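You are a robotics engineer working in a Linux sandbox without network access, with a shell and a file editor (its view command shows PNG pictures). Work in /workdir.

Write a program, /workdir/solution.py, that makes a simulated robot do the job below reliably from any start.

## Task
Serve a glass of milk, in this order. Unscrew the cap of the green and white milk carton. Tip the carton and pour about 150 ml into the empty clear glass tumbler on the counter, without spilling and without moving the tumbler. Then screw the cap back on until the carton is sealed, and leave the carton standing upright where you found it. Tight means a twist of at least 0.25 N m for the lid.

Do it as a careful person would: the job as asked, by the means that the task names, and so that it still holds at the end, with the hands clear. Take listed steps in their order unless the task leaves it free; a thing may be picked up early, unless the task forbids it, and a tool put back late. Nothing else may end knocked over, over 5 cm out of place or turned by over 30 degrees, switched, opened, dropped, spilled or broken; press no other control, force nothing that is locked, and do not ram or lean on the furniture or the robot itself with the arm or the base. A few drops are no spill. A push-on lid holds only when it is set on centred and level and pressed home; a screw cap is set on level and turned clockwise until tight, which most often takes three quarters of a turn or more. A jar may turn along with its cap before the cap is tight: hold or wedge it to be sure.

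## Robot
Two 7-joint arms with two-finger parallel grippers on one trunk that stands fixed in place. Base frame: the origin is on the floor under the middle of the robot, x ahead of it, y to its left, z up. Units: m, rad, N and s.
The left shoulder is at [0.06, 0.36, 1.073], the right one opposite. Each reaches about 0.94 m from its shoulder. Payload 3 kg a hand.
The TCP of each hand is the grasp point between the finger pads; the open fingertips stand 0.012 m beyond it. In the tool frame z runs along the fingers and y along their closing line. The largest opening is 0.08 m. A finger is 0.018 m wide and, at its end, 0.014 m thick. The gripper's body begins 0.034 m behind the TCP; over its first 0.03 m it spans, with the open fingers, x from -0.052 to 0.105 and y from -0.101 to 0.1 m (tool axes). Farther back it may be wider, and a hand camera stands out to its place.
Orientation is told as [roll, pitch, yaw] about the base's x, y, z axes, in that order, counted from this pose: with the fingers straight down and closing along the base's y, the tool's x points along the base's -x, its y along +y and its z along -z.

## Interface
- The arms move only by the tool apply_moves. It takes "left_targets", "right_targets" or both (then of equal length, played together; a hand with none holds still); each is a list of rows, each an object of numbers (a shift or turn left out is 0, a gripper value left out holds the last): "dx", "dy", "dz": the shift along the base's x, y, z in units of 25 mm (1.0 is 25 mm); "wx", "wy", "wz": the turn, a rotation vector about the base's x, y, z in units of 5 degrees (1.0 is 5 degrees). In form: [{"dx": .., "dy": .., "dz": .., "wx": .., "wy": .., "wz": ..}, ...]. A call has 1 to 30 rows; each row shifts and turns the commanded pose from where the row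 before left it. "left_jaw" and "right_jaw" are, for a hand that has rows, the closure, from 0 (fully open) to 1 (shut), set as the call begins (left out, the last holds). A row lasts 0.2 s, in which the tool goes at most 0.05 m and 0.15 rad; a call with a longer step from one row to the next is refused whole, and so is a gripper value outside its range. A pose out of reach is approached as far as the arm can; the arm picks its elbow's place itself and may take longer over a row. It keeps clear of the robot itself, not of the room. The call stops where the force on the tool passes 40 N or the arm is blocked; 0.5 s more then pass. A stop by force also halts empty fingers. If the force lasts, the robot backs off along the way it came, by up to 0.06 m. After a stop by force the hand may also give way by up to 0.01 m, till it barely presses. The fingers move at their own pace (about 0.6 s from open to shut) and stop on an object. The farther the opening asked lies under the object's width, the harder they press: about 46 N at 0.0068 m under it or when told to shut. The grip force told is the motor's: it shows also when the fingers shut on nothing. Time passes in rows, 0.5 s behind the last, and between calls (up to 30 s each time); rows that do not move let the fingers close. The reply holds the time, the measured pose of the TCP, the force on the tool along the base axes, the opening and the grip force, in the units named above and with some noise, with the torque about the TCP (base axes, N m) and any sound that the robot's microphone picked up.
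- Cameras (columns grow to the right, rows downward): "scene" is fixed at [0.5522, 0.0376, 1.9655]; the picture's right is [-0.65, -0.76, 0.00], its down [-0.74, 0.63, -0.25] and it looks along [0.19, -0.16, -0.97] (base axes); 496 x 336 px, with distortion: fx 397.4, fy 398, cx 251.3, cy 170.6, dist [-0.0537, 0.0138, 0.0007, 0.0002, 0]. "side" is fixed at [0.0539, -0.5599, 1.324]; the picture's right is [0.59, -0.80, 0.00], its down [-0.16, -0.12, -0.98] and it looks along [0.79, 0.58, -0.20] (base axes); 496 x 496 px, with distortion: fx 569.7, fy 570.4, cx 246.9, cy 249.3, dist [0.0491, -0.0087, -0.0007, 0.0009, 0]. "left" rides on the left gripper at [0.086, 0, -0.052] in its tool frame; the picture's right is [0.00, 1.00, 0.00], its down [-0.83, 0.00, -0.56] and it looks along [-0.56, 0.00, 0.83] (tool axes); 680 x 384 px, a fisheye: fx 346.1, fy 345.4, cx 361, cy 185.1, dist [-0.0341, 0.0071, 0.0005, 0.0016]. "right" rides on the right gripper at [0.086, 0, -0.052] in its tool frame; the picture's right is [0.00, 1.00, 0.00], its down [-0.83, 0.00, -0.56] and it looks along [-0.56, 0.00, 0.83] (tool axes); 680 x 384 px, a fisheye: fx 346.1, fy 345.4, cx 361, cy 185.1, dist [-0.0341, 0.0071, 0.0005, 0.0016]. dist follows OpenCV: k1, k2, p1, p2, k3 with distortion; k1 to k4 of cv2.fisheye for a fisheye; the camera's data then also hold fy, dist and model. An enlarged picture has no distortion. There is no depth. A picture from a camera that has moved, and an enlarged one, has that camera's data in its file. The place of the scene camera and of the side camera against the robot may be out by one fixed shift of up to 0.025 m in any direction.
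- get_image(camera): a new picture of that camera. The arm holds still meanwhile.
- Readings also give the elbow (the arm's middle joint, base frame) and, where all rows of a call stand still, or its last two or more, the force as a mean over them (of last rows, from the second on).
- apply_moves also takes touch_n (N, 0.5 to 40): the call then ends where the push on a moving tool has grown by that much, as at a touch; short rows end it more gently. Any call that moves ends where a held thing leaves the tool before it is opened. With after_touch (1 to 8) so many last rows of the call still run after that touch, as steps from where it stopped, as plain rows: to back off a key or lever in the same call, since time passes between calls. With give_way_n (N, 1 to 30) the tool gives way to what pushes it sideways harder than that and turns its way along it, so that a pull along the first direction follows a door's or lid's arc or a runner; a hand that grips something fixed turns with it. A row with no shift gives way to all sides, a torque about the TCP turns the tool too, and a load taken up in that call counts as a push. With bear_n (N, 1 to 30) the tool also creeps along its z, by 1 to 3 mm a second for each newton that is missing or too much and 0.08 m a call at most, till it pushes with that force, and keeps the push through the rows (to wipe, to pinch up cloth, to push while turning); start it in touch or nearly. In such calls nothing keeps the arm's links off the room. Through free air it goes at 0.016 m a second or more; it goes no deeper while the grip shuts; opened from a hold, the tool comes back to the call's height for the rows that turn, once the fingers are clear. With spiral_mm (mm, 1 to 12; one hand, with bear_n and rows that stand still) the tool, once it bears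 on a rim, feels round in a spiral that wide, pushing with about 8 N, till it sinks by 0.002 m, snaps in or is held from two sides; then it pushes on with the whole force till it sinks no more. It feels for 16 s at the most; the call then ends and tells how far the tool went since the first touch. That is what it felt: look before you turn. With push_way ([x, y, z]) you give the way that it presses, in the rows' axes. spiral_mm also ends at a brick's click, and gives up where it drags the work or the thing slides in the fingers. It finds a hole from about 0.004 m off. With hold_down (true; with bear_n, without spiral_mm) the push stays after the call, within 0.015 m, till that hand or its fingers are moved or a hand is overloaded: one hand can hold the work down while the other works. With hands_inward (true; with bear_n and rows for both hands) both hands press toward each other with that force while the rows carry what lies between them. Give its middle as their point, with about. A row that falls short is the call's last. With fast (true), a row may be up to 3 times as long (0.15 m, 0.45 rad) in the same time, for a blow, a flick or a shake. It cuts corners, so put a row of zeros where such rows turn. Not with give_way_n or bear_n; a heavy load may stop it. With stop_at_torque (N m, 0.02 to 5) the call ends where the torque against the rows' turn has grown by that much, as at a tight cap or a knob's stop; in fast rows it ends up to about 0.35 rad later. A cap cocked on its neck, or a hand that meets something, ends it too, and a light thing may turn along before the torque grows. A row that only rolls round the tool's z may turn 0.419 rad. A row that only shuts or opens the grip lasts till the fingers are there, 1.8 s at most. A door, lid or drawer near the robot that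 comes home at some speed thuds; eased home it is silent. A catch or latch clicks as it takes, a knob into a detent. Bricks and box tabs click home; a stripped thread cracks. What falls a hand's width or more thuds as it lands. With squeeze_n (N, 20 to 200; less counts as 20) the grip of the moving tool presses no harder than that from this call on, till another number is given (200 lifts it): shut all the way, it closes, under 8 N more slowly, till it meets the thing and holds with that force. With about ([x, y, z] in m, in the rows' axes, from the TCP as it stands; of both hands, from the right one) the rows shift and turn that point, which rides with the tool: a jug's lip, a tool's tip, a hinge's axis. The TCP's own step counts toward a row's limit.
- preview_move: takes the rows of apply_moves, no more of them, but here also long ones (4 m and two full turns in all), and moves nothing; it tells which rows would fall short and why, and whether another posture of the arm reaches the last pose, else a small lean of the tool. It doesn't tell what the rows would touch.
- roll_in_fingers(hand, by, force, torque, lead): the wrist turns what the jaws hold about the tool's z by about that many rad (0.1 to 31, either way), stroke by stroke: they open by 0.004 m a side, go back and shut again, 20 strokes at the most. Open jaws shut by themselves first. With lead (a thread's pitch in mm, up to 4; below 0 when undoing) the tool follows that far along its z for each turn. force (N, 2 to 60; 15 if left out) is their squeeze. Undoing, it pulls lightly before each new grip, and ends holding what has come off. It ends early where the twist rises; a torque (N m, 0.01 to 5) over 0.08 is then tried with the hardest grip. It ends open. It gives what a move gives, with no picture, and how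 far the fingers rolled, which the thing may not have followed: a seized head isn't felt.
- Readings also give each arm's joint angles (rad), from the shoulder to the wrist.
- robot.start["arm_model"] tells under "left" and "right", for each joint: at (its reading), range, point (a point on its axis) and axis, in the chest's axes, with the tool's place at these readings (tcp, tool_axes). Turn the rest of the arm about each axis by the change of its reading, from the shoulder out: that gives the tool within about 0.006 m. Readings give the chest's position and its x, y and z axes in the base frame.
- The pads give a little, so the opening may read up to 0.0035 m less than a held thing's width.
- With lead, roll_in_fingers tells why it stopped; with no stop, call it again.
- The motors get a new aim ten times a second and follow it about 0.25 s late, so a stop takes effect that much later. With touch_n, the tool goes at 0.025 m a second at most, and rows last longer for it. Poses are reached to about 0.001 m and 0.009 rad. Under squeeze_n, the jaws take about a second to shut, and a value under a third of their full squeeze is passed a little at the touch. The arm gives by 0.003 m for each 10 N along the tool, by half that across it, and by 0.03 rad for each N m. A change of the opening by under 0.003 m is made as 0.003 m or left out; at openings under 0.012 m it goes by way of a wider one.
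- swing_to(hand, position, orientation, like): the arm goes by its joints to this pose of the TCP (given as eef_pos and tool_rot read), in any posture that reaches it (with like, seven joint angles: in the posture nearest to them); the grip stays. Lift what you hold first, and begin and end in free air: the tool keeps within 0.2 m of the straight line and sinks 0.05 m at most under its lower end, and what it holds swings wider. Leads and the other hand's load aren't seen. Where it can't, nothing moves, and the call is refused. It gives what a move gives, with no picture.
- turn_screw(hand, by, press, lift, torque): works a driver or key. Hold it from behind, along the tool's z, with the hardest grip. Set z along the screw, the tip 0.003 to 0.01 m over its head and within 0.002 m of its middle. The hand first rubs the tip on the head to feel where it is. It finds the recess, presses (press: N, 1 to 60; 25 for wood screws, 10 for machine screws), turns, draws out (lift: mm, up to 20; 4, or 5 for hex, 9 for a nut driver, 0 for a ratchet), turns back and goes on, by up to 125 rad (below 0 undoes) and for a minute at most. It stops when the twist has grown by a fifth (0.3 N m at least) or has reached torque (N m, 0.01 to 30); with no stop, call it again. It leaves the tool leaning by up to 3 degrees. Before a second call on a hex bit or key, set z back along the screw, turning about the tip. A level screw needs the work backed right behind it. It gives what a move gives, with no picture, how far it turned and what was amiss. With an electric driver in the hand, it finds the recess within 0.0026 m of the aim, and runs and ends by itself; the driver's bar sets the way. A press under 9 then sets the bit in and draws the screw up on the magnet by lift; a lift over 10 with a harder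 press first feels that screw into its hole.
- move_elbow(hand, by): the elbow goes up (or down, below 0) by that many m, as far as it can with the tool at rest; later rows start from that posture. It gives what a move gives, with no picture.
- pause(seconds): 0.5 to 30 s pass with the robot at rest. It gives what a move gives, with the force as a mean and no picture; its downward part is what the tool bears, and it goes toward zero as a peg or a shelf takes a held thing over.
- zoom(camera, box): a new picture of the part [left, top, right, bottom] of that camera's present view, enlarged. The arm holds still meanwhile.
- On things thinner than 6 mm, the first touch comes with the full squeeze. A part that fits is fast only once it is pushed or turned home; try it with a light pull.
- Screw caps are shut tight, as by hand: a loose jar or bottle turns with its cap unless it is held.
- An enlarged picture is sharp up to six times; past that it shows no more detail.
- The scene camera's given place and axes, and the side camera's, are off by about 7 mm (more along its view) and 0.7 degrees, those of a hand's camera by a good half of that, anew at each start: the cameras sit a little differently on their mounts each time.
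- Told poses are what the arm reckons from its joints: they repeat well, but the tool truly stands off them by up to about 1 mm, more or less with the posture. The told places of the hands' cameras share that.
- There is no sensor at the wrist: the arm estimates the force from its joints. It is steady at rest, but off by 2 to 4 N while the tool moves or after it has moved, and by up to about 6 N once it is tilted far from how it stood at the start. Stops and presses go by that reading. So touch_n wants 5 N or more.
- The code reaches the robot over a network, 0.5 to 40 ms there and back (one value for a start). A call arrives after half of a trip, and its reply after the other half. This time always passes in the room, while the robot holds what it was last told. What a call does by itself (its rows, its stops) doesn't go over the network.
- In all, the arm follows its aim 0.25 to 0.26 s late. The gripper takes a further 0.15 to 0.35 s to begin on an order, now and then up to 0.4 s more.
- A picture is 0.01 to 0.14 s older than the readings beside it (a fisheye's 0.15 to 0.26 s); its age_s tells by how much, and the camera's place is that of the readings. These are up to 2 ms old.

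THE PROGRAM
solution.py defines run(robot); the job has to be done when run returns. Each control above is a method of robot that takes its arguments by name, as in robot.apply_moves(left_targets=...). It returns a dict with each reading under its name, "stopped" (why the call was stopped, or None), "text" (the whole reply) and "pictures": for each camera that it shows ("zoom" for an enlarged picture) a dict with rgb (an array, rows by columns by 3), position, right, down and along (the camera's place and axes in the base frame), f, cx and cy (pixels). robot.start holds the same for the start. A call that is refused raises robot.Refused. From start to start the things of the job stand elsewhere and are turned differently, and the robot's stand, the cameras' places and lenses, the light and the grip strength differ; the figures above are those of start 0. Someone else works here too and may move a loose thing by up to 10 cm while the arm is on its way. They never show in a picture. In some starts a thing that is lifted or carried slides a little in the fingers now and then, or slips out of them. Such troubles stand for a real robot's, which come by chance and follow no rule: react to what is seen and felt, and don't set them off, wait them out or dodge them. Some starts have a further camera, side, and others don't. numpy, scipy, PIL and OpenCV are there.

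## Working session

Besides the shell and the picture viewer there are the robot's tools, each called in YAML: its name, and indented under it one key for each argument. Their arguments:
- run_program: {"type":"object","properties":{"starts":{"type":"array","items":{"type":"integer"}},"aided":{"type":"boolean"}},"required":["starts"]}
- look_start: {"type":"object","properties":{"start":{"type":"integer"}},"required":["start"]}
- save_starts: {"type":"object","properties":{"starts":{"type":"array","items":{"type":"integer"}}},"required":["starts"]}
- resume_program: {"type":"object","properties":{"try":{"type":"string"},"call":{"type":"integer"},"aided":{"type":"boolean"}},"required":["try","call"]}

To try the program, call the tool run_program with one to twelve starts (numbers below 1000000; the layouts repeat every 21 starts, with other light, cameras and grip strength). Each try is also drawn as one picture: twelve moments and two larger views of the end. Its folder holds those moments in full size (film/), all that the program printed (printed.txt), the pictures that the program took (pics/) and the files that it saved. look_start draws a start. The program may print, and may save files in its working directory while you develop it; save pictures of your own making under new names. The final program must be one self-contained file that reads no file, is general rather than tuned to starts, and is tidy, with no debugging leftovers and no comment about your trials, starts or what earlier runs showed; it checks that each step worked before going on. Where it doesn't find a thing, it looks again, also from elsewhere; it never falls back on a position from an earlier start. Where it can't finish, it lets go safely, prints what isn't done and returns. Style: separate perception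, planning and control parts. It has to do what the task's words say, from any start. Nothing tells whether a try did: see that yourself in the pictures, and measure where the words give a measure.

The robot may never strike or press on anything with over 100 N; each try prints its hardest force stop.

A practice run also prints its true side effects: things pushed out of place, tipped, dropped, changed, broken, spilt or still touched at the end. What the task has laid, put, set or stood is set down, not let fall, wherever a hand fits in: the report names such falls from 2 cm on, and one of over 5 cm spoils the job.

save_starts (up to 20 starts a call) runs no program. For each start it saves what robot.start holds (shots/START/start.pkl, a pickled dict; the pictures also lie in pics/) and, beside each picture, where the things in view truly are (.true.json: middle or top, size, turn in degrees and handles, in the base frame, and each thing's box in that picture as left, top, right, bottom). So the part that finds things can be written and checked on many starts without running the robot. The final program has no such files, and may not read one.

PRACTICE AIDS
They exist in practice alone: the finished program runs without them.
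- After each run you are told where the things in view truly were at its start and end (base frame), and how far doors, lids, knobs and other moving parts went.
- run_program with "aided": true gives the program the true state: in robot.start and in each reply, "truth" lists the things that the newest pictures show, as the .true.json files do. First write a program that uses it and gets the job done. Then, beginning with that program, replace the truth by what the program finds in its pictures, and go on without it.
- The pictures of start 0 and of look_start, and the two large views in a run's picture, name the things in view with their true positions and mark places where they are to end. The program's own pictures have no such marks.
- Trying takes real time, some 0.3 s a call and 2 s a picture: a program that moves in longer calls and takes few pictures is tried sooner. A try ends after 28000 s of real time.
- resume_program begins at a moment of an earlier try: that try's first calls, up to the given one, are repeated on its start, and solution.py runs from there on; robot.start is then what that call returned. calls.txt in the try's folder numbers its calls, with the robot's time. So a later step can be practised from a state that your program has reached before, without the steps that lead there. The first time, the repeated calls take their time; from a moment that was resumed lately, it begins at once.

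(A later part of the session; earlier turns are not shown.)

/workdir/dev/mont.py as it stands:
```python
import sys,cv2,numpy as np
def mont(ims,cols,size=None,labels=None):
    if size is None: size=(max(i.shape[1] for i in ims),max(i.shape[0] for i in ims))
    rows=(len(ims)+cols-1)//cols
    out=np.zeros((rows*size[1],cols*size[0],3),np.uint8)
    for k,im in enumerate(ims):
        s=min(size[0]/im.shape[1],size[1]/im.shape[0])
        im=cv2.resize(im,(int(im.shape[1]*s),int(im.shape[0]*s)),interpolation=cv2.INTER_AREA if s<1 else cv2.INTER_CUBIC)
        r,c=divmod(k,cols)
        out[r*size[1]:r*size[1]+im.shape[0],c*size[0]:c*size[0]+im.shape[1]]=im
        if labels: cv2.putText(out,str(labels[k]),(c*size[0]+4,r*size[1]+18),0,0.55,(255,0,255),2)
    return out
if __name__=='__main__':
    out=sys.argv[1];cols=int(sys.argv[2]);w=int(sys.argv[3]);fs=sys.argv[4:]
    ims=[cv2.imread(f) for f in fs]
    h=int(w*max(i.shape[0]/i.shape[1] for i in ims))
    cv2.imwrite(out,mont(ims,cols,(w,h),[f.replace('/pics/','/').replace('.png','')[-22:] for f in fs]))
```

```bash
cd /workdir && cat src/c_plan.py
```

```text
# ----------------------------------------------------------------------------- planning

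GRIP_HEIGHTS = (0.140, 0.153)   # the higher one passes over the glass
GRIP_SHORT = 0.005          # the TCP stays this far short of the carton's axis
CARRY_LIFT = 0.020
STAND_OFF = 0.130
FULL_TILT = np.radians(105)

HAND_BALLS = np.array(
    [(x, y, z, 0.020) for x in (-0.012, 0.012) for y in (-0.085, -0.045, 0, 0.045, 0.085) for z in (-0.056, -0.09)]
    + [(0.086, 0, -0.054, 0.022), (0.06, 0, -0.085, 0.014)]
    + [(-0.038, y, z, 0.014) for y in (-0.01, 0.01) for z in (-0.055, -0.08)]
    + [(0, s * y, z, r) for s in (-1, 1) for y, z, r in ((0.06, -0.13, 0.03), (0.047, 0, 0.012), (0.055, -0.025, 0.014))])
CARTON_FROM_NECK = np.array(
    [(h - NECK_HEIGHT, a * CARTON_SIDE / 2, b * CARTON_SIDE / 2)
     for h in np.linspace(0, SHOULDER_HEIGHT + 0.003, 9) for a in (-1, 0, 1) for b in (-1, 0, 1) if a or b])


def angle_about(axis, u, v):
    u, v = (w - np.multiply.outer(w @ axis, axis) for w in (u, v))
    return np.arctan2(np.cross(u, v) @ axis, np.sum(u * v, -1))


def two_turns(outer, inner, start, end, branch):
    """Angles about two axes at right angles that take start to end; nan where there are none."""
    a, b = end @ outer, start @ inner
    rest = np.sum(start * start, -1) - a ** 2 - b ** 2
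    middle = (np.multiply.outer(a, outer) + np.multiply.outer(b, inner)
              + np.multiply.outer(branch * np.sqrt(np.where(rest > 0, rest, np.nan)), np.cross(outer, inner)))
    return angle_about(outer, middle, end), angle_about(inner, start, middle)


class ArmModel:
    """Kinematics of one arm, for batches of postures, with balls that wrap its links."""

    def __init__(self, model, chest):
        self.home = np.array(model["at"])
        self.low, self.high = np.array(model["range"]).T
        self.point = np.array(model["point"]) + chest
        self.axis = unit(np.array(model["axis"]))
        self.tcp = np.array(model["tcp"]) + chest
        self.axes = nearest_rotation(np.array(model["tool_axes"]).T)
        self.cross = np.cross(np.eye(3), self.axis[:, None, :])
        self.ball_link, self.ball_centre, self.ball_radius = map(np.array, zip(*self._link_balls()))

    def _link_balls(self):
        shoulder, upper, elbow, wrist = self.point[1:5]
        fore = self.axis[4] * np.sign(self.axis[4] @ (wrist - elbow))
        hinge, tool = self.axis[5], self.axes[:, 2]
        offset = self.tcp - wrist - tool * (tool @ (self.tcp - wrist))
        return ([(2, shoulder + t * (upper - shoulder), 0.07) for t in (0.5, 1.0)]
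                + [(3, elbow + t * self.axis[3], 0.07) for t in (-0.05, 0.05)]
                + [(4, wrist - t * fore, 0.062) for t in (0.31, 0.25, 0.2)]
                + [(4, wrist - t * fore + 0.08 * hinge, 0.04) for t in (0.17, 0.12, 0.07)]
                + [(4, wrist + t * hinge, 0.058) for t in (0.035, 0.075)]
                + [(5, wrist, 0.058), (5, wrist + offset / 2 - 0.02 * tool, 0.052)]
                + [(5, wrist + offset + t * tool, 0.052) for t in (-0.035, 0.0, 0.035)]
                + [(6, self.tcp - 0.13 * tool, 0.052)])

    def _turns(self, joint, angle):
        k = self.cross[joint]
        return np.eye(3) + np.sin(angle)[:, None, None] * k + (1 - np.cos(angle))[:, None, None] * (k @ k)

    def _frames(self, q):
        turned, moved, frames = np.eye(3), 0.0, []
        for joint, point in enumerate(self.point):
            own = self._turns(joint, q[:, joint] - self.home[joint])
            moved = moved + (turned @ (point - own @ point)[..., None])[..., 0]
            turned = turned @ own
            frames.append((turned, moved))
        return (np.stack(part, 1) for part in zip(*frames))

    def balls(self, q):
        turned, moved = self._frames(q.reshape(-1, 7))
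        centres = np.einsum("nkij,kj->nki", turned[:, self.ball_link], self.ball_centre) + moved[:, self.ball_link]
        return centres.reshape(q.shape[:-1] + (-1, 3))

    def freedom(self, q):
        """How far (rad) a posture is from the joint limits and from the stretched elbow."""
        return np.minimum(np.minimum(q - self.low, self.high - q).min(-1), q[..., 3] - 0.5)

    def postures(self, pose, count=60):
        """Postures that reach a pose, in closed form for a sweep of the last joint."""
        last = np.tile(np.linspace(self.low[6], self.high[6], count), 4) - self.home[6]
        wrist_branch, shoulder_branch = np.repeat([[1, 1, -1, -1], [1, -1, 1, -1]], count, axis=1)
        shoulder, elbow, wrist, axis = self.point[0], self.point[3], self.point[4], self.axis
        back = lambda m: m.transpose(0, 2, 1)
        whole = pose_axes(pose) @ self.axes.T
        six = whole @ back(self._turns(6, last))
        wrist_now = pose[:3] + whole @ (self.point[6] - self.tcp) + six @ (wrist - self.point[6])
        u, v = wrist - elbow, shoulder - elbow
        cosine = (u @ u + v @ v - np.sum((wrist_now - shoulder) ** 2, 1)) / (2 * np.sqrt((u @ u) * (v @ v)))
        bend = angle_about(axis[3], u, v)
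        t4 = bend - np.sign(bend) * np.arccos(np.where(np.abs(cosine) < 1, cosine, np.nan))
        t5, t6 = two_turns(axis[4], axis[5], np.einsum("nji,nj->ni", six, shoulder - wrist_now),
                           back(self._turns(3, t4)) @ v - u, wrist_branch)
        three = six @ back(self._turns(3, t4) @ self._turns(4, t5) @ self._turns(5, t6))
        t1, t2 = two_turns(axis[0], axis[1], axis[2], three @ axis[2], shoulder_branch)
        t3 = angle_about(axis[2], axis[3], back(self._turns(0, t1) @ self._turns(1, t2)) @ three @ axis[3])
        q = (np.column_stack([t1, t2, t3, t4, t5, t6, last]) + self.home - self.low) % (2 * np.pi) + self.low
        return q[np.all(q <= self.high, 1) & (np.abs(q[:, 0]) < 1.8)]

    def follow(self, q, poses):
        """Postures along paths with the least joint motion, as the arm itself takes them, and their freedom."""
        q = np.broadcast_to(q, (len(poses), 7)).copy()
        axes, path, freedom = pose_axes(poses), [], []
        for k in range(poses.shape[1]):
            for _ in range(4):
                turned, moved = self._frames(q)
                tcp = turned[:, 6] @ self.tcp + moved[:, 6]
                miss = np.hstack([poses[:, k, :3] - tcp, 0.3 * turn_between(turned[:, 6] @ self.axes, axes[:, k])])
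                axis = np.einsum("nkij,kj->nki", turned, self.axis)
                lever = tcp[:, None] - np.einsum("nkij,kj->nki", turned, self.point) - moved
                jac = np.concatenate([np.cross(axis, lever), 0.3 * axis], 2)
                step = (jac @ np.linalg.solve(jac.transpose(0, 2, 1) @ jac + 1e-4 * np.eye(6), miss[..., None]))[..., 0]
                q = q + np.clip(step, -0.4, 0.4)
            path.append(q)
            freedom.append(np.where(np.linalg.norm(miss, axis=1) < 0.002, self.freedom(q), -1.0))
        return np.stack(path, 1), np.min(freedom, 0)


@dataclass
class Scene:
    edge: float             # x of the counter's front
    carton: np.ndarray      # middle of its foot
    carton_yaw: float
    glass: np.ndarray       # middle of its foot


def corner_gap(a, b):
    return np.hypot(np.maximum(a, 0), np.maximum(b, 0)) + np.minimum(np.maximum(a, b), 0)


def room_gaps(scene, points, radius, carton_stands=False):
    """Least gap of each path to the room, and to the edge of the counter's free strip."""
    x, z = points[..., 0], points[..., 2]
    gaps = [corner_gap(scene.edge - x, z - COUNTER_Z),
            corner_gap(scene.edge + APPLIANCE_DEPTH - x, z - APPLIANCE_TOP) + 0.008]
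    standing = [(scene.glass, GLASS_RADIUS, GLASS_HEIGHT)] + carton_stands * [(scene.carton, 0.05, CAP_TOP)]
    for foot, width, height in standing:
        gaps.append(corner_gap(np.hypot(x - foot[0], points[..., 1] - foot[1]) - width, z - foot[2] - height))
    least = lambda gap: (gap - radius).reshape(len(points), -1).min(1)
    return least(np.min(gaps, 0)), least(corner_gap(scene.edge + FREE_DEPTH - x, z - APPLIANCE_TOP))


def body_balls(arm, q, poses):
    centres = np.concatenate([arm.balls(q), in_base(poses, HAND_BALLS[:, :3])], -2)
    return centres, np.concatenate([arm.ball_radius, HAND_BALLS[:, 3]])


def gap_between(centres, radius, other_centres, other_radius):
    """Least gap of each path's balls to one fixed set of balls."""
    a, b = centres.reshape(len(centres), -1, 3), other_centres.reshape(-1, 3)
    apart = np.sqrt(np.maximum(np.sum(a * a, -1)[..., None] + np.sum(b * b, -1) - 2 * a @ b.T, 0))
    return (np.min(apart - np.resize(other_radius, len(b)), -1) - np.resize(radius, a.shape[1])).min(1)


def path_cost(freedom, gap, strip_gap, wanted_gap=0.025):
    """Zero for a roomy path; 10 or more for one that cannot be taken."""
    return (3 * (np.maximum(0.5 - freedom, 0) / 0.5) ** 2 + 2 * (np.maximum(wanted_gap - gap, 0) / wanted_gap) ** 2
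            + 20 * np.maximum(0.02 - strip_gap, 0) + 10 * (freedom < 0.05) + 10 * (gap < 0.004))


def rate_path(arm, scene, q, poses, neck=None, wanted_gap=0.025):
    path, freedom = arm.follow(q, poses)
    gap, strip = room_gaps(scene, *body_balls(arm, path, poses))
    if neck is not None:
        gap, strip = np.minimum((gap, strip), room_gaps(scene, in_base(poses, neck + CARTON_FROM_NECK), 0.0))
    return path, path_cost(freedom, gap, strip, wanted_gap)


def travel(waypoints):
    legs = np.diff(waypoints, axis=-2)
    return (np.linalg.norm(legs[..., :3], axis=-1) + 0.15 * np.abs(legs[..., 3:]).sum(-1)).sum(-1)


def level_pose(position, yaw, tilt=0.0):
    """Fingers level and along yaw, the camera above them; tilt rolls the hand to its right."""
    return np.array([*position, yaw, np.pi / 2, np.pi + tilt])


def grasp_pose(carton, yaw, neck):
    """The grasp that puts the carton's neck at that place in the tool frame."""
    return level_pose(carton + (NECK_HEIGHT - neck[0]) * UP - neck[2] * heading(yaw), yaw)


def eye_pose(target, yaw, elevation, distance):
    """The pose whose camera looks at target from that distance and elevation, facing along yaw."""
    pose = np.array([0, 0, 0, yaw, np.pi / 2 - elevation - EYE_LEAN, 0])
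    eye = target + distance * (np.sin(elevation) * UP - np.cos(elevation) * heading(yaw))
    return shifted(pose, eye - pose_axes(pose) @ EYE_IN_TOOL)


def rest_pose(hand):
    return np.array([0.42, 0.42 * SIDE[hand], 1.32, -0.3 * SIDE[hand], 0, 0])


def pour_pose(hand, glass, yaw, tilt, neck):
    """The holder's pose at one tilt: the lip over the glass, as low as hand and carton allow."""
    side, cos, sin = SIDE[hand], np.cos(tilt), np.sin(tilt)
    pose = level_pose(np.zeros(3), yaw, side * tilt)
    short = 0.013 + 0.075 * max(0.0, 1 - tilt / np.radians(55))
    lip = pose_axes(pose) @ (neck + [0, side * NECK_RADIUS, 0])
    flank = CARTON_SIDE / 2 - NECK_RADIUS
    height = max(NECK_HEIGHT * cos + flank * sin + 0.02,
                 (neck[0] + 0.032) * cos + (0.104 - NECK_RADIUS) * sin + 0.014,
                 GLASS_HEIGHT + 0.014 + (flank + (GLASS_RADIUS - 0.013) * max(cos, 0)) / max(sin, 0.8))
    return shifted(pose, glass + height * UP - short * heading(yaw - side * np.pi / 2) - lip)


@dataclass
class Pouring:
    yaw: float
    approach: np.ndarray    # holder: from the work pose to the side of the glass
    watch: np.ndarray       # helper: from its rest pose to the pose that it watches from
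    cost: float


@dataclass
class Plan:
    holder: str
    helper: str
    neck: np.ndarray        # top of the carton's neck in the holder's tool frame
    ready_posture: np.ndarray
    reach: np.ndarray       # holder: ready, stand-off, grasp
    carry: np.ndarray       # holder: lifted, two corners, work pose
    cap_yaw: float
    cost: float


class Planner:
    """Picks the hands and their paths by playing candidates through the arm models."""

    def __init__(self, start):
        chest = np.array(start["chest position"])
        self.arms = {hand: ArmModel(start["arm_model"][hand], chest) for hand in HANDS}
        self.rest = {hand: arm.follow(arm.home, between([[*arm.tcp, 0, 0, 0], rest_pose(hand)], 8)[None])[0][0, -1]
                     for hand, arm in self.arms.items()}

    def plan(self, scene):
        best = None
        square = wrapped(scene.carton_yaw, np.pi / 2) + np.pi / 2 * np.array([0, -1, 1])
        for height, (holder, helper), yaw in itertools.product(GRIP_HEIGHTS, (HANDS, HANDS[::-1]), square):
            neck = np.array([NECK_HEIGHT - height, 0.0, GRIP_SHORT])
            extra = 0.6 * (height > GRIP_HEIGHTS[0])
            if abs(yaw) > np.radians(80) or (best and best.cost < extra + 0.5):
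                continue
            for cost, ready, reach, carry, q in self._holds(holder, scene, yaw, neck):
                cap_yaw, cap_cost = self._capping(helper, carry[-1], q, neck)
                cost += extra + cap_cost
                if cost < (best.cost if best else 10):
                    cost += self.pouring(holder, scene, carry[-1], q, neck).cost
                if cost < (best.cost if best else 10):
                    best = Plan(holder, helper, neck, ready, reach, carry, cap_yaw, cost)
        return best

    def _holds(self, hand, scene, yaw, neck):
        """The few best ways to take the carton along yaw and bring it to where the helper reaches."""
        arm, grasp = self.arms[hand], grasp_pose(scene.carton, yaw, neck)
        q = arm.postures(grasp)
        q = q[arm.freedom(q) > 0.05]
        if not len(q):
            return []
        q = q[np.argsort(-arm.freedom(q))][:24:3]
        stand_off = shifted(grasp, -STAND_OFF * heading(yaw))
        ready = shifted(stand_off, 0.16 * UP - 0.03 * heading(yaw))
        ready[0] = min(ready[0], scene.edge - 0.06)
        reach = np.array([ready, stand_off, grasp])
        poses = np.vstack([grasp, between(reach[::-1], 4)])
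        backward, cost = rate_path(arm, scene, q, np.broadcast_to(poses, (len(q),) + poses.shape))
        keep = [k for k in np.argsort(cost)[:3] if cost[k] < 10]
        carries = self._carries(hand, scene, grasp)
        if not keep or not len(carries):
            return []
        which, route = np.repeat(keep, len(carries)), np.tile(carries, (len(keep), 1, 1))
        path, carry_cost = rate_path(arm, scene, q[which], between(route, 3), neck, CARRY_LIFT)
        total = cost[which] + carry_cost + 0.5 * travel(route) + 4 * (route[:, 0, 2] - grasp[2] - CARRY_LIFT)
        holds, seen = [], set()
        for k in np.argsort(total):
            work = (round(route[k, -1, 1], 2), which[k])
            if total[k] < 10 and work not in seen and len(holds) < 5:
                seen.add(work)
                holds.append((total[k], backward[which[k], -1], reach, route[k], path[k, -1]))
        return holds

    def _carries(self, hand, scene, grasp):
        routes = []
        for y, swing, (lift, dodge) in itertools.product(
                (-0.06, 0.02, 0.10), (-0.5, 0.0, 0.5),
                ((CARRY_LIFT, 0.0), (CARRY_LIFT, -0.05), (CARRY_LIFT, 0.05), (GLASS_HEIGHT + CARRY_LIFT, 0.0))):
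            lifted = shifted(grasp, lift * UP)
            work = level_pose([0.58, -SIDE[hand] * y, grasp[2] + CARRY_LIFT], grasp[3] + swing)
            front = np.array([work[0], lifted[1] + dodge, *lifted[2:3], *(lifted[3:] + work[3:]) / 2])
            routes.append([lifted, shifted(lifted, [-0.02, dodge, 0]), front, work])
        return np.array(routes)

    def _capping(self, helper, work, holder_q, neck):
        arm, holder = self.arms[helper], self.arms[HANDS[helper == "left"]]
        neck = in_base(work, neck)[0]
        line = neck - arm.point[0]
        yaws = np.arctan2(line[1], line[0]) - SIDE[helper] * np.array([0.0, 0.4, 0.8])
        routes = np.array([[rest_pose(helper), [*(neck + 0.08 * UP), yaw, 0, 0], [*neck, yaw, 0, 0]] for yaw in yaws])
        poses = between(routes, 4)
        path, freedom = arm.follow(self.rest[helper], poses)
        apart = gap_between(*body_balls(arm, path, poses), holder.balls(holder_q), holder.ball_radius)
        cost = path_cost(freedom, apart, 1.0, 0.04)
        return yaws[cost.argmin()], cost.min()

    def pouring(self, hand, scene, work, q, neck):
        """The best way to pour from the work pose, and the helper's way to watch it."""
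        arm = self.arms[hand]
        yaws = np.radians(np.arange(-60, 61, 10))
        routes = []
        for yaw in yaws:
            tilting = [pour_pose(hand, scene.glass, yaw, tilt, neck) for tilt in np.linspace(0, FULL_TILT, 8)]
            routes.append([work, [work[0], *tilting[0][1:]], *tilting])
        routes = np.array(routes)
        poses = np.concatenate([between(routes[:, :3], 4), routes[:, 3:]], 1)
        path, cost = rate_path(arm, scene, q, poses, neck, 0.012)
        cost = cost + 0.5 * travel(routes[:, :3])
        best = Pouring(0.0, routes[0, :3], routes[0, :3], np.inf)
        for k in np.argsort(cost)[:3]:
            if cost[k] < min(best.cost, 10):
                watch, watch_cost = self._watching(HANDS[hand == "left"], scene, arm, path[k], poses[k], neck)
                if cost[k] + watch_cost < best.cost:
                    self.dbg2=(cost[k],arm.freedom(path[k]).min(),watch_cost,self.dbg)
                    best = Pouring(yaws[k], routes[k, :3], watch, cost[k] + watch_cost)
        return best

    def _watching(self, helper, scene, holder, holder_path, holder_poses, neck):
        arm, target = self.arms[helper], scene.glass + 0.07 * UP
        views = np.array([eye_pose(target, -SIDE[helper] * np.radians(yaw), np.radians(elevation), distance)
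                          for yaw in (35, 50, 65, 80, 95, 110) for elevation in (21,) for distance in (0.25, 0.31)])
        routes = np.array([[rest_pose(helper), shifted(view, 0.12 * UP - 0.05 * heading(view[3])), view] for view in views])
        poses = between(routes, 4)
        path, cost = rate_path(arm, scene, self.rest[helper], poses, wanted_gap=0.04)
        centres, radius = body_balls(holder, holder_path, holder_poses)
        load = in_base(holder_poses, neck + CARTON_FROM_NECK[-8:])
        watching = body_balls(arm, path[:, -1], views)
        apart = np.minimum(gap_between(*watching, centres, radius), gap_between(*watching, load, 0.012))
        eyes = in_base(views, EYE_IN_TOOL)[:, 0]
        marks = circle(scene.glass + 0.05 * UP, 0.025, 6)
        sight = eyes[:, None, None] + np.linspace(0.1, 0.9, 12)[:, None, None] * (marks - eyes[:, None])[:, None]
        hidden = np.maximum(0.01 - gap_between(sight, 0.0, centres[-4:], radius), 0)
        cost = (cost + path_cost(1.0, apart - 0.015, 1.0, 0.03) + 150 * hidden
                + 3 * (np.linalg.norm(eyes - target, axis=1) - 0.25))
        self.dbg=(cost.argmin(),arm.freedom(path[cost.argmin()]).min(),apart[cost.argmin()],hidden[cost.argmin()])
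        return routes[cost.argmin()], cost.min()
```

```bash
cd /workdir && cat dev/e3.py dev/log.py dev/lib.py dev/t7.py dev/t8.py
```

```text
class Hands:
    def __init__(self, robot):
        self.robot, self.state = robot, dict(robot.start)
        self.aim = {hand: np.array([*self.state[hand + "_eef_pos"], 0, 0, 0], float) for hand in HANDS}
    def call(self, name, **arguments):
        reply = getattr(self.robot, name)(**arguments)
        self.state.update(reply)
        return reply
    def read(self, hand, what): return np.array(self.state[f"{hand}_{what}"], float)
    def axes(self, hand): return Rotation.from_euler("xyz", self.read(hand, "tool_rot")).as_matrix() @ FINGERS_DOWN
    def go(self, hand, waypoints, speed=0.15, spin=0.5, **options):
        for goal in np.atleast_2d(waypoints):
            start = self.aim[hand]
            here, axes = self.read(hand, "eef_pos"), self.axes(hand)
            lag = turn_between(pose_axes(start), axes)
            seconds = max(np.linalg.norm(goal[:3] - here) / speed, (np.linalg.norm((goal - start)[3:]) + np.linalg.norm(lag)) / spin)
            count = int(np.ceil(seconds / 0.2)) + 2
            pace = np.minimum(np.minimum(np.arange(count) + 1, count - np.arange(count)), 3)
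            share = np.concatenate([[0], np.cumsum(pace) / pace.sum()])[:, None]
            places = here + share * (goal[:3] - here)
            frames = turn((1 - share) * lag) @ pose_axes(start + share * (goal - start))
            steps = np.hstack([np.diff(places, axis=0) / 0.025, np.degrees(turn_between(frames[:-1], frames[1:])) / 5])
            rows = [dict(zip(("dx", "dy", "dz", "wx", "wy", "wz"), map(float, step))) for step in steps]
            self.aim[hand] = np.array(goal, float)
            for k in range(0, count, 30):
                reply = self.call("apply_moves", **{hand + "_targets": rows[k:k + 30]}, **options)
                if reply["stopped"]: return reply["stopped"]
            e = self.read(hand, "eef_pos") - goal[:3]
            if np.linalg.norm(e) > 0.003: print("miss", hand, e, goal, self.read(hand, "joint angles"))
    def jaw(self, hand, closure, **options):
        self.call("apply_moves", **{hand + "_targets": [{}], hand + "_jaw": closure}, **options)
    def swing(self, hand, pose, posture):
        with warnings.catch_warnings():
            warnings.simplefilter("ignore")
            angles = Rotation.from_matrix(pose_axes(pose) @ FINGERS_DOWN).as_euler("xyz")
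        self.call("swing_to", hand=hand, position=pose[:3].tolist(), orientation=angles.tolist(), like=posture.tolist())
        self.aim[hand] = pose.copy()
    def roll(self, hand, **arguments):
        before = self.read(hand, "joint angles")[6]
        reply = self.call("roll_in_fingers", hand=hand, **arguments)
        guess = self.aim[hand][3] + SIDE[hand] * (self.read(hand, "joint angles")[6] - before)
        self.aim[hand] = np.array([*self.read(hand, "eef_pos"), guess + wrapped(self.read(hand, "tool_rot")[2] - guess), 0, 0])
        return reply
    def look(self, camera, tag=""):
        self.robot.tag = tag
        return self.call("get_image", camera=camera)["pictures"][camera]

def survey_poses(hand):
    poses = []
    for x, y, z, yaw, pitch in ((0.47, 0.25, 1.33, -25, 20), (0.60, 0.30, 1.31, -60, 10), (0.56, 0.08, 1.33, 20, 3), (0.50, 0.05, 1.25, 10, 30)):
        pose = np.array([0, 0, 0, SIDE[hand] * np.radians(yaw), np.radians(pitch), 0])
        poses.append(shifted(pose, [x, SIDE[hand] * y, z] - pose_axes(pose) @ EYE_IN_TOOL))
    return poses

def crude_level(view, empty, glass):
    v = np.arctan2(*(view.position - glass)[1::-1]); h = np.arange(0.012, 0.09, 0.001)
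    pts = glass + 0.035 * heading(v + np.linspace(-0.7, 0.7, 15)) + h[:, None, None] * UP
    ring = glass + 0.065 * heading(v + np.linspace(-1.2, 1.2, 40))[None]
    a, b = view.sample(pts).min(2), empty.sample(pts).min(2)
    gain = np.median(empty.sample(ring).mean(2) / view.sample(ring).mean(2))
    prof = np.median(a * gain, 1); base = np.median(b, 1)
    if prof[1] < base[1] + 25: return 0.0
    step = prof[:-3] - prof[3:]
    k = np.argmax(step > max(8, 0.06 * prof[1]))
    return h[k] + 0.002

def run(robot):
    H = Hands(robot); P = Planner(robot.start); T = robot.truth
    def tr(n): return np.array(T[n]["centre"])
    def say(tag, hand):
        print(f"{tag}: t={H.state['clock']} F", H.read(hand, "contact_force"), "w", H.read(hand, "width"), "carton", tr("milk carton"), T["milk carton"]["yaw"], T["milk carton"]["tilt"], "lid", tr("lid") if "lid" in T else None, T.get("lid", {}).get("tilt"), "glass", tr("tumbler")[:2])
    def scene():
        edge = T["microwave power dial"]["centre"][0] - 0.2 if "microwave power dial" in T else 0.7
        return Scene(edge, np.array([*tr("milk carton")[:2], 0.9]), np.radians(T["milk carton"]["yaw"]), np.array([*tr("tumbler")[:2], 0.9]))
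    say("start", "left")
    for hand in HANDS: H.go(hand, rest_pose(hand))
    for hand in HANDS:
        for pose in survey_poses(hand): H.go(hand, pose); H.look(hand, "survey")
        H.go(hand, rest_pose(hand))
    say("surveyed", "left")
    for attempt in range(3):
        sc = scene(); plan = P.plan(sc)
        if plan is None: print("no plan", sc); return
        A, B = plan.holder, plan.helper; print("plan", A, plan.cost, np.degrees(plan.reach[0, 3]), sc.edge)
        H.swing(A, plan.reach[0], plan.ready_posture); H.look(A, "ready"); say("ready", A)
        ok = True
        for pose in (plan.reach[1], 0.5 * plan.reach[1] + 0.5 * plan.reach[2]):
            H.go(A, pose); H.look(A, "standoff"); say("standoff", A)
            if np.linalg.norm(scene().carton - sc.carton) > 0.003: ok = False; print("CARTON MOVED"); break
        if ok: break
        H.go(A, plan.reach[1::-1]); H.swing(A, rest_pose(A), P.rest[A])
    H.go(A, plan.reach[2], speed=0.05); H.jaw(A, 1.0); H.look(A, "held"); say("gripped", A)
    for pose in plan.carry:
        stop = H.go(A, pose, speed=0.08); H.look(A, "held"); say("carry", A)
        if stop: H.look("scene"); say("stopped", A); return
    work = plan.carry[-1]
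    cap = in_base(work, plan.neck)[0]
    for up in (0.08, 0.04):
        H.go(B, [*(cap + up * UP), plan.cap_yaw, 0, 0]); H.look(B, "cap"); say("cap", B)
    cap = tr("lid") + 0.008 * UP
    H.go(B, [*cap, plan.cap_yaw, 0, 0], speed=0.04); H.look(B, "cap")
    for k in range(3):
        rep = H.roll(B, by=-9.0, force=40, lead=-3); print(rep["text"].split("\n")[-3:])
        if "come off" in rep["text"]: break
    off = H.aim[B].copy(); H.look(B, "off"); say("off", B)
    H.go(B, shifted(off, 0.035 * UP), speed=0.04); H.look(B, "neck"); say("lifted", B)
    above = np.array([*(off[:3] + 0.035 * UP), plan.cap_yaw, 0, 0])
    H.go(B, above); H.look(B, "neck")
    H.go(B, shifted(above, 0.04 * UP)); H.go(B, rest_pose(B))
    sc = scene(); sc.edge = sc.edge
    po = P.pouring(A, sc, work, H.read(A, "joint angles"), plan.neck); print("pouring", np.degrees(po.yaw), po.cost)
    H.go(B, po.watch[1]); H.look(B, "glass"); H.go(B, po.watch[2]); H.look(B, "glass"); say("watch", B)
    H.go(A, po.approach[1:], speed=0.08); H.look(B, "glass"); say("beside", A)
    for deg in (18, 36, 50): H.go(A, pour_pose(A, sc.glass, po.yaw, np.radians(deg), plan.neck), spin=0.3)
    empty = View(H.look(B, "empty")); say("tilted", A)
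    deg, level = 50.0, 0.0
    while False and level < 0.046:
        deg += 1.0 if level > 0 or deg > 70 else 2.0
        H.go(A, pour_pose(A, sc.glass, po.yaw, np.radians(deg), plan.neck))
        level = crude_level(View(H.look(B, f"pour {deg}")), empty, sc.glass)
        if level > 0: print(H.state["clock"], deg, round(level, 4), H.read(A, "contact_force")[2])
    for d in (36, 18, 0): H.go(A, pour_pose(A, sc.glass, po.yaw, np.radians(d), plan.neck), spin=0.3)
    print("final", crude_level(View(H.look(B, "poured")), empty, sc.glass)); say("poured", A)
    H.go(A, po.approach[1::-1], speed=0.08); H.look(B, "poured")
    H.go(B, po.watch[1::-1]); H.go(B, shifted(above, 0.04 * UP)); H.go(B, above); H.look(B, "neck"); say("back", B); say("back", A)
    H.go(B, shifted(off, 0.035 * UP)); H.look(B, "neck")
    H.go(B, shifted(off, 0.003 * UP), speed=0.04); H.look(B, "seat"); say("seat", B)
    H.call("apply_moves", **{B + "_targets": [{}] * 6}, bear_n=5); H.aim[B][:3] = H.read(B, "eef_pos"); H.look(B, "seat"); say("borne", B); print(H.aim[B][:3] - off[:3])
    for k in range(3):
        rep = H.roll(B, by=9.0, force=25, lead=3, torque=0.45); print(rep["text"].split("\n")[-3:])
        H.look(B, "tight"); say("rolled", B)
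        if "twist" in rep["text"] or "tight" in rep["text"]: break
    H.go(B, shifted(H.aim[B], 0.04 * UP), speed=0.05); H.jaw(B, 0.0); H.go(B, above); H.look(B, "cap"); say("capped", B)
    H.go(B, shifted(above, 0.04 * UP)); H.go(B, rest_pose(B))
    H.go(A, plan.carry[::-1], speed=0.08); H.look(A, "held"); say("over", A)
    H.go(A, shifted(plan.reach[2], -0.004 * UP), speed=0.02, touch_n=6); say("down", A); print(H.read(A, "eef_pos") - plan.reach[2, :3])
    H.jaw(A, 0.0); H.go(A, plan.reach[1::-1], speed=0.08); H.look(A, "end"); say("end", A)


# ---- development only
import pickle, time
np.set_printoptions(precision=4, suppress=True, linewidth=220)
class Spy:
    def __init__(s, robot): s._r = robot; s.start = robot.start; s.Refused = robot.Refused; s.n = 0; s.rec = []; s.truth = {}; s.tag = ""; s._note("start", {}, robot.start)
    def _note(s, name, kw, rep):
        for t in rep.get("truth") or []: s.truth[t["name"]] = t
        pics = {c: dict(p, rgb=cv2.imencode(".png", np.ascontiguousarray(p["rgb"]))[1]) for c, p in (rep.get("pictures") or {}).items()}
        s.rec.append(dict(n=s.n, name=name, tag=s.tag, kw=kw, rep={k: v for k, v in rep.items() if k != "pictures"}, pics=pics))
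    def __getattr__(s, name):
        def call(**kw):
            s.n += 1
            try: rep = getattr(s._r, name)(**kw)
            except s.Refused as e: print(s.n, "REFUSED", name, e); raise
            s._note(name, kw, rep)
            if rep.get("stopped"): print(f"#{s.n} t={rep.get('clock')} {name} STOP: {rep['stopped']}")
            for l in rep["text"].split("\n"):
                if not l.startswith(("left", "right", "chest", "clock", "stopped")) and name not in ("get_image", "zoom"): print(f"#{s.n} {name} text: {l[:200]}")
            return rep
        return call
_run = run
_out = open("log.txt", "w"); _print = print
def print(*a): _print(*a, file=_out, flush=True)
def run(robot):
    spy = Spy(robot)
    try: _run(spy)
    finally:
        pickle.dump(spy.rec, open("rec.pkl", "wb")); _print("#end")
import glob,pickle,json,time,sys,os
for f in sorted(glob.glob('/workdir/src/[a-d]_*.py')): exec(compile(open(f).read(),f,'exec'))
from mont import mont
np.set_printoptions(precision=3,suppress=True,linewidth=200)
def load(s):
    d = pickle.load(open(f"/workdir/shots/{s}/start.pkl", "rb")); th = {}
    for f in glob.glob(f"/workdir/shots/{s}/pics/*.true.json"):
        for t in json.load(open(f))["things"]: th[t["name"]] = t
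    return d, th
EDGE={0:.75,1:.70,2:.70,3:.75,4:.65,5:.70,6:.75,7:.75,8:.65,9:.70,10:.70,11:.70,12:.70,13:.65,14:.75,15:.65,16:.65,17:.65,18:.70,19:.70,20:.70}
def true_scene(s):
    d,th=load(s); c=th['milk carton']; g=th['tumbler']
    return d,Scene(EDGE[s%21],np.array([*c['centre'][:2],.9]),np.radians(c['yaw']),np.array([*g['centre'][:2],.9]))
def rec(name):
    R=pickle.load(open(f'/workdir/runs/{name}/rec.pkl','rb'))
    for r in R:
        for p in r['pics'].values(): p['rgb']=cv2.imdecode(p['rgb'],1)
    return R
def pics(R,tag): return [(r,next(iter(r['pics'].values()))) for r in R if r['name'] in('get_image','zoom') and r['tag'].startswith(tag)]
def bgr(p): return np.ascontiguousarray(np.clip(p['rgb'] if isinstance(p,dict) else p,0,255).astype(np.uint8)[...,::-1])
def save(ims,cols,size=None,labels=None,f='a'): cv2.imwrite(f'/workdir/v/{f}.png',mont(ims,cols,size,labels))

RUNS=['006_start1','006_start2']+[f'007_start{s}' for s in (0,3,4,5,6,7,9,12,14,17,19,21)]
def survey(R): return [(r['kw']['camera'],p) for r,p in pics(R,'survey')]
def truth(R,upto=None):
    T={}
    for r in R[:upto]:
        for t in r['rep'].get('truth') or []: T[t['name']]=t
    return T
def first_truth(R): return truth(R[:22][::-1])
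def cal(n,R):
    m,own,spots=pickle.load(open('/workdir/dev/cal.pkl','rb'))[n]
    return m,[View(p,o) for (h,p),o in zip(survey(R),own)],spots
def mviews(R,m,tag): return [(r,View(p,m[r['kw']['camera']])) for r,p in pics(R,tag)]
def draw(view,pts,col=(255,0,255),im=None,k=1):
    if im is None: im=cv2.resize(bgr(view.rgb),None,fx=k,fy=k,interpolation=cv2.INTER_CUBIC)
    for u,v in (view.project(np.reshape(pts,(-1,3)))+.5)*k-.5:
        if 0<=u<im.shape[1]-1 and 0<=v<im.shape[0]-1: im[int(round(v)),int(round(u))]=col
    return im
def crop(im,view,p,half,k=1):
    u,v=((view.project(np.array(p))+.5)*k).astype(int); h=half*k
    return cv2.copyMakeBorder(im,2000,2000,2000,2000,0)[v+2000-h:v+2000+h,u+2000-h:u+2000+h]
from lib import *
def show(name,a,b):
    R=pickle.load(open(f'/workdir/runs/{name}/rec.pkl','rb'))
    for r in R[a:b]:
        p=r['rep']
        if r['name']=='get_image':
            print('   ',r['n'],[(t['name'],t['centre'],t['yaw'],t['tilt']) for t in p.get('truth',[]) if t['name'] in('lid','milk carton')]); continue
        print(r['n'],r['name'],p['clock'],{k:(len(v) if isinstance(v,list) else v) for k,v in r['kw'].items()},p['stopped'])
        for h in HANDS:
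            if h+'_eef_pos' in p: print('      ',h,p[h+'_eef_pos'],p[h+'_tool_rot'],'F',p[h+'_contact_force'],'M',p[h+'_moment'],p[h+'_width'],p[h+'_finger_force'])
show(sys.argv[1],int(sys.argv[2]),int(sys.argv[3]))
from lib import *
ims=[];L=[]
for n in sys.argv[1].split(','):
  R=rec(n)
  for tag in sys.argv[2:]:
    for r,p in pics(R,tag): ims.append(bgr(p)[84:,180:540]); L.append(f"{tag} {r['n']}")
save(ims,5,(380,316),L)
```

```bash
cd /workdir && ls runs runs/007_start9 && cat runs/007_start9/log.txt | cut -c1-260 && cat runs/007_start9/printed.txt | head -30
```

```text
runs:
003_start2
004_start2
005_start2
006_start1
006_start2
007_start0
007_start12
007_start14
007_start17
007_start19
007_start21
007_start3
007_start4
007_start5
007_start6
007_start7
007_start9
008_start14
009_start14
010_start14

runs/007_start9:
calls.txt
film
film.png
log.txt
pics
printed.txt
rec.pkl
solution.py
start: t=0.0 F [0. 0. 0.] w 0.0801 carton [ 0.743 -0.109  1.016] -36.0 0 lid [ 0.743 -0.109  1.131] 0 glass [ 0.873 -0.241]
surveyed: t=34.6 F [-2.  -1.1  2. ] w 0.0801 carton [ 0.743 -0.109  1.016] -36.0 0 lid [ 0.743 -0.109  1.131] 0 glass [ 0.873 -0.241]
plan right 2.3316196676015792 -36.0 0.7
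ready: t=39.1 F [-2.4  4.5  3.5] w 0.0801 carton [ 0.743 -0.109  1.016] -36.0 0 lid [ 0.743 -0.109  1.131] 0 glass [ 0.873 -0.241]
standoff: t=41.2 F [-1.4  6.2  4.5] w 0.0801 carton [ 0.743 -0.109  1.016] -36.0 0 lid [ 0.743 -0.109  1.131] 0 glass [ 0.873 -0.241]
standoff: t=43.0 F [-3.1  6.6  2.8] w 0.0801 carton [ 0.743 -0.109  1.016] -36.0 0 lid [ 0.743 -0.109  1.131] 0 glass [ 0.873 -0.241]
gripped: t=47.0 F [-2.1  7.7  5. ] w 0.0665 carton [ 0.743 -0.109  1.016] -36.0 0 lid [ 0.743 -0.109  1.131] 0 glass [ 0.873 -0.241]
carry: t=48.6 F [-3.4  5.8 -5.9] w 0.0665 carton [ 0.743 -0.109  1.035] -36.0 1 lid [ 0.744 -0.108  1.15 ] 1 glass [ 0.873 -0.241]
carry: t=50.8 F [-2.2  1.6  4.7] w 0.0677 carton [ 0.728 -0.067  1.018] -39.0 3 lid [ 0.728 -0.06   1.132] 3 glass [ 0.873 -0.241]
miss right [-0.0007  0.0007 -0.004 ] [ 0.58   -0.0561  1.06   -0.6283  1.5708  3.1416] [-0.072  0.543  1.061  2.114 -1.909  1.883 -0.796]
carry: t=53.6 F [-1.5  5.2  0.3] w 0.0666 carton [ 0.591 -0.064  1.01 ] -37.0 4 lid [ 0.584 -0.06   1.125] 4 glass [ 0.873 -0.241]
carry: t=54.7 F [-1.7  7.5  1.7] w 0.0666 carton [ 0.592 -0.068  1.015] -37.0 5 lid [ 0.584 -0.063  1.129] 5 glass [ 0.873 -0.241]
cap: t=59.4 F [-2.1 -1.3  2.4] w 0.0801 carton [ 0.592 -0.068  1.015] -37.0 5 lid [ 0.585 -0.063  1.129] 5 glass [ 0.873 -0.241]
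cap: t=60.8 F [-2.1 -3.   0.7] w 0.0801 carton [ 0.592 -0.068  1.015] -37.0 5 lid [ 0.585 -0.063  1.129] 5 glass [ 0.873 -0.241]
#44 t=97.1 roll_in_fingers STOP: it has come off its thread and is still held
#44 roll_in_fingers text: fingers rolled: -5.079
#44 roll_in_fingers text: strokes: 4
['fingers rolled: -5.079', 'strokes: 4', 'stopped: it has come off its thread and is still held']
off: t=97.1 F [-2.2 -2.2  1.2] w 0.0258 carton [ 0.591 -0.067  1.013] -36.0 2 lid [ 0.588 -0.064  1.135] 1 glass [ 0.873 -0.241]
lifted: t=99.0 F [-1.4  0.8  1.3] w 0.0258 carton [ 0.591 -0.067  1.013] -36.0 2 lid [ 0.588 -0.064  1.171] 0 glass [ 0.873 -0.241]
pouring -40.0 2.233352476668898
#54 t=116.1 apply_moves STOP: stopped in row 4 (left hand): the held thing left the tool; the commanded pose is now the measured one
#54 apply_moves text: heard: thud
watch: t=116.1 F [-2.3 -0.4  1.8] w 0.0 carton [ 0.591 -0.067  1.013] -36.0 2 lid [ 0.825 -0.124  0.905] 180 glass [ 0.873 -0.241]
#57 t=123.5 apply_moves STOP: stopped in row 14 (right hand): the force on the tool passed its limit at 40 N (the readings are from after the stop); the commanded pose is now the measured one
#57 apply_moves text: stops so far: 1, the hardest at 40 N
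beside: t=123.5 F [-7.4  5.7  2.1] w 0.067 carton [ 0.722 -0.309  1.005] -44.0 36 lid [ 0.825 -0.124  0.905] 180 glass [ 0.873 -0.241]
#59 t=125.8 apply_moves STOP: stopped in row 9 (right hand): the held thing left the tool; the commanded pose is now the measured one
#59 apply_moves text: stops so far: 1, the hardest at 40 N
#60 apply_moves text: stops so far: 1, the hardest at 40 N
#61 apply_moves text: stops so far: 1, the hardest at 40 N
tilted: t=129.9 F [-2.8  6.   3.1] w 0.0 carton [ 0.761 -0.331  0.938] -108.0 90 lid [ 0.825 -0.124  0.905] 180 glass [ 0.873 -0.241]
#63 apply_moves text: stops so far: 1, the hardest at 40 N
#64 apply_moves text: stops so far: 1, the hardest at 40 N
#65 apply_moves text: stops so far: 1, the hardest at 40 N
final 0.0
poured: t=136.1 F [-3.1  4.9  4.8] w 0.0 carton [ 0.761 -0.331  0.938] -108.0 90 lid [ 0.825 -0.124  0.905] 180 glass [ 0.873 -0.241]
#67 apply_moves text: stops so far: 1, the hardest at 40 N
#68 apply_moves text: stops so far: 1, the hardest at 40 N
#70 apply_moves text: stops so far: 1, the hardest at 40 N
#71 apply_moves text: stops so far: 1, the hardest at 40 N
#72 apply_moves text: stops so far: 1, the hardest at 40 N
#73 apply_moves text: stops so far: 1, the hardest at 40 N
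back: t=156.3 F [-2.4 -0.5  2.2] w 0.0 carton [ 0.761 -0.331  0.938] -108.0 90 lid [ 0.825 -0.124  0.905] 180 glass [ 0.873 -0.241]
back: t=156.3 F [-3.7  7.6  5. ] w 0.0 carton [ 0.761 -0.331  0.938] -108.0 90 lid [ 0.825 -0.124  0.905] 180 glass [ 0.873 -0.241]
#75 apply_moves text: stops so far: 1, the hardest at 40 N
#77 apply_moves text: stops so far: 1, the hardest at 40 N
seat: t=163.0 F [-3.  -1.3  1.9] w 0.0 carton [ 0.761 -0.331  0.938] -108.0 90 lid [ 0.825 -0.124  0.905] 180 glass [ 0.873 -0.241]
#79 apply_moves text: stops so far: 1, the hardest at 40 N
borne: t=164.8 F [-2.  -2.4  2.2] w 0.0 carton [ 0.761 -0.331  0.938] -108.0 90 lid [ 0.825 -0.124  0.905] 180 glass [ 0.873 -0.241]
[-0.0001  0.     -0.0016]
#81 t=166.8 roll_in_fingers STOP: the jaws are shut, and hold nothing
#81 roll_in_fingers text: stops so far: 1, the hardest at 40 N
#81 roll_in_fingers text: fingers rolled: 0.0
#81 roll_in_fingers text: strokes: 0
['fingers rolled: 0.0', 'strokes: 0', 'stopped: the jaws are shut, and hold nothing']
rolled: t=166.8 F [-2.2 -2.4  2.3] w 0.0 carton [ 0.761 -0.331  0.938] -108.0 90 lid [ 0.825 -0.124  0.905] 180 glass [ 0.873 -0.241]
#83 t=168.9 roll_in_fingers STOP: the jaws are shut, and hold nothing
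#83 roll_in_fingers text: stops so far: 1, the hardest at 40 N
#83 roll_in_fingers text: fingers rolled: 0.0
#83 roll_in_fingers text: strokes: 0
['fingers rolled: 0.0', 'strokes: 0', 'stopped: the jaws are shut, and hold nothing']
rolled: t=168.9 F [-2.1 -2.3  2.3] w 0.0 carton [ 0.761 -0.331  0.938] -108.0 90 lid [ 0.825 -0.124  0.905] 180 glass [ 0.873 -0.241]
#85 t=170.9 roll_in_fingers STOP: the jaws are shut, and hold nothing
#85 roll_in_fingers text: stops so far: 1, the hardest at 40 N
#85 roll_in_fingers text: fingers rolled: 0.0
#85 roll_in_fingers text: strokes: 0
['fingers rolled: 0.0', 'strokes: 0', 'stopped: the jaws are shut, and hold nothing']
rolled: t=170.9 F [-2.  -2.4  2.2] w 0.0 carton [ 0.761 -0.331  0.938] -108.0 90 lid [ 0.825 -0.124  0.905] 180 glass [ 0.873 -0.241]
#87 apply_moves text: stops so far: 1, the hardest at 40 N
#88 apply_moves text: stops so far: 1, the hardest at 40 N
#89 apply_moves text: stops so far: 1, the hardest at 40 N
capped: t=179.1 F [-1.5 -1.5  1.9] w 0.0801 carton [ 0.761 -0.331  0.938] -108.0 90 lid [ 0.825 -0.124  0.905] 180 glass [ 0.873 -0.241]
#91 apply_moves text: stops so far: 1, the hardest at 40 N
#92 apply_moves text: stops so far: 1, the hardest at 40 N
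#93 apply_moves text: stops so far: 1, the hardest at 40 N
#94 apply_moves text: stops so far: 1, the hardest at 40 N
#95 apply_moves text: stops so far: 1, the hardest at 40 N
#96 apply_moves text: stops so far: 1, the hardest at 40 N
over: t=191.8 F [-2.2  7.3  2.5] w 0.0 carton [ 0.761 -0.331  0.938] -108.0 90 lid [ 0.825 -0.124  0.905] 180 glass [ 0.873 -0.241]
#98 apply_moves text: stops so far: 1, the hardest at 40 N
down: t=194.0 F [-2.   8.1  3. ] w 0.0 carton [ 0.761 -0.331  0.938] -108.0 90 lid [ 0.825 -0.124  0.905] 180 glass [ 0.873 -0.241]
[ 0.0002  0.0002 -0.0039]
#99 apply_moves text: stops so far: 1, the hardest at 40 N
#100 apply_moves text: stops so far: 1, the hardest at 40 N
#101 apply_moves text: stops so far: 1, the hardest at 40 N
end: t=201.3 F [-2.4  4.9  1.3] w 0.0801 carton [ 0.761 -0.331  0.938] -108.0 90 lid [ 0.825 -0.124  0.905] 180 glass [ 0.873 -0.241]
#end
```

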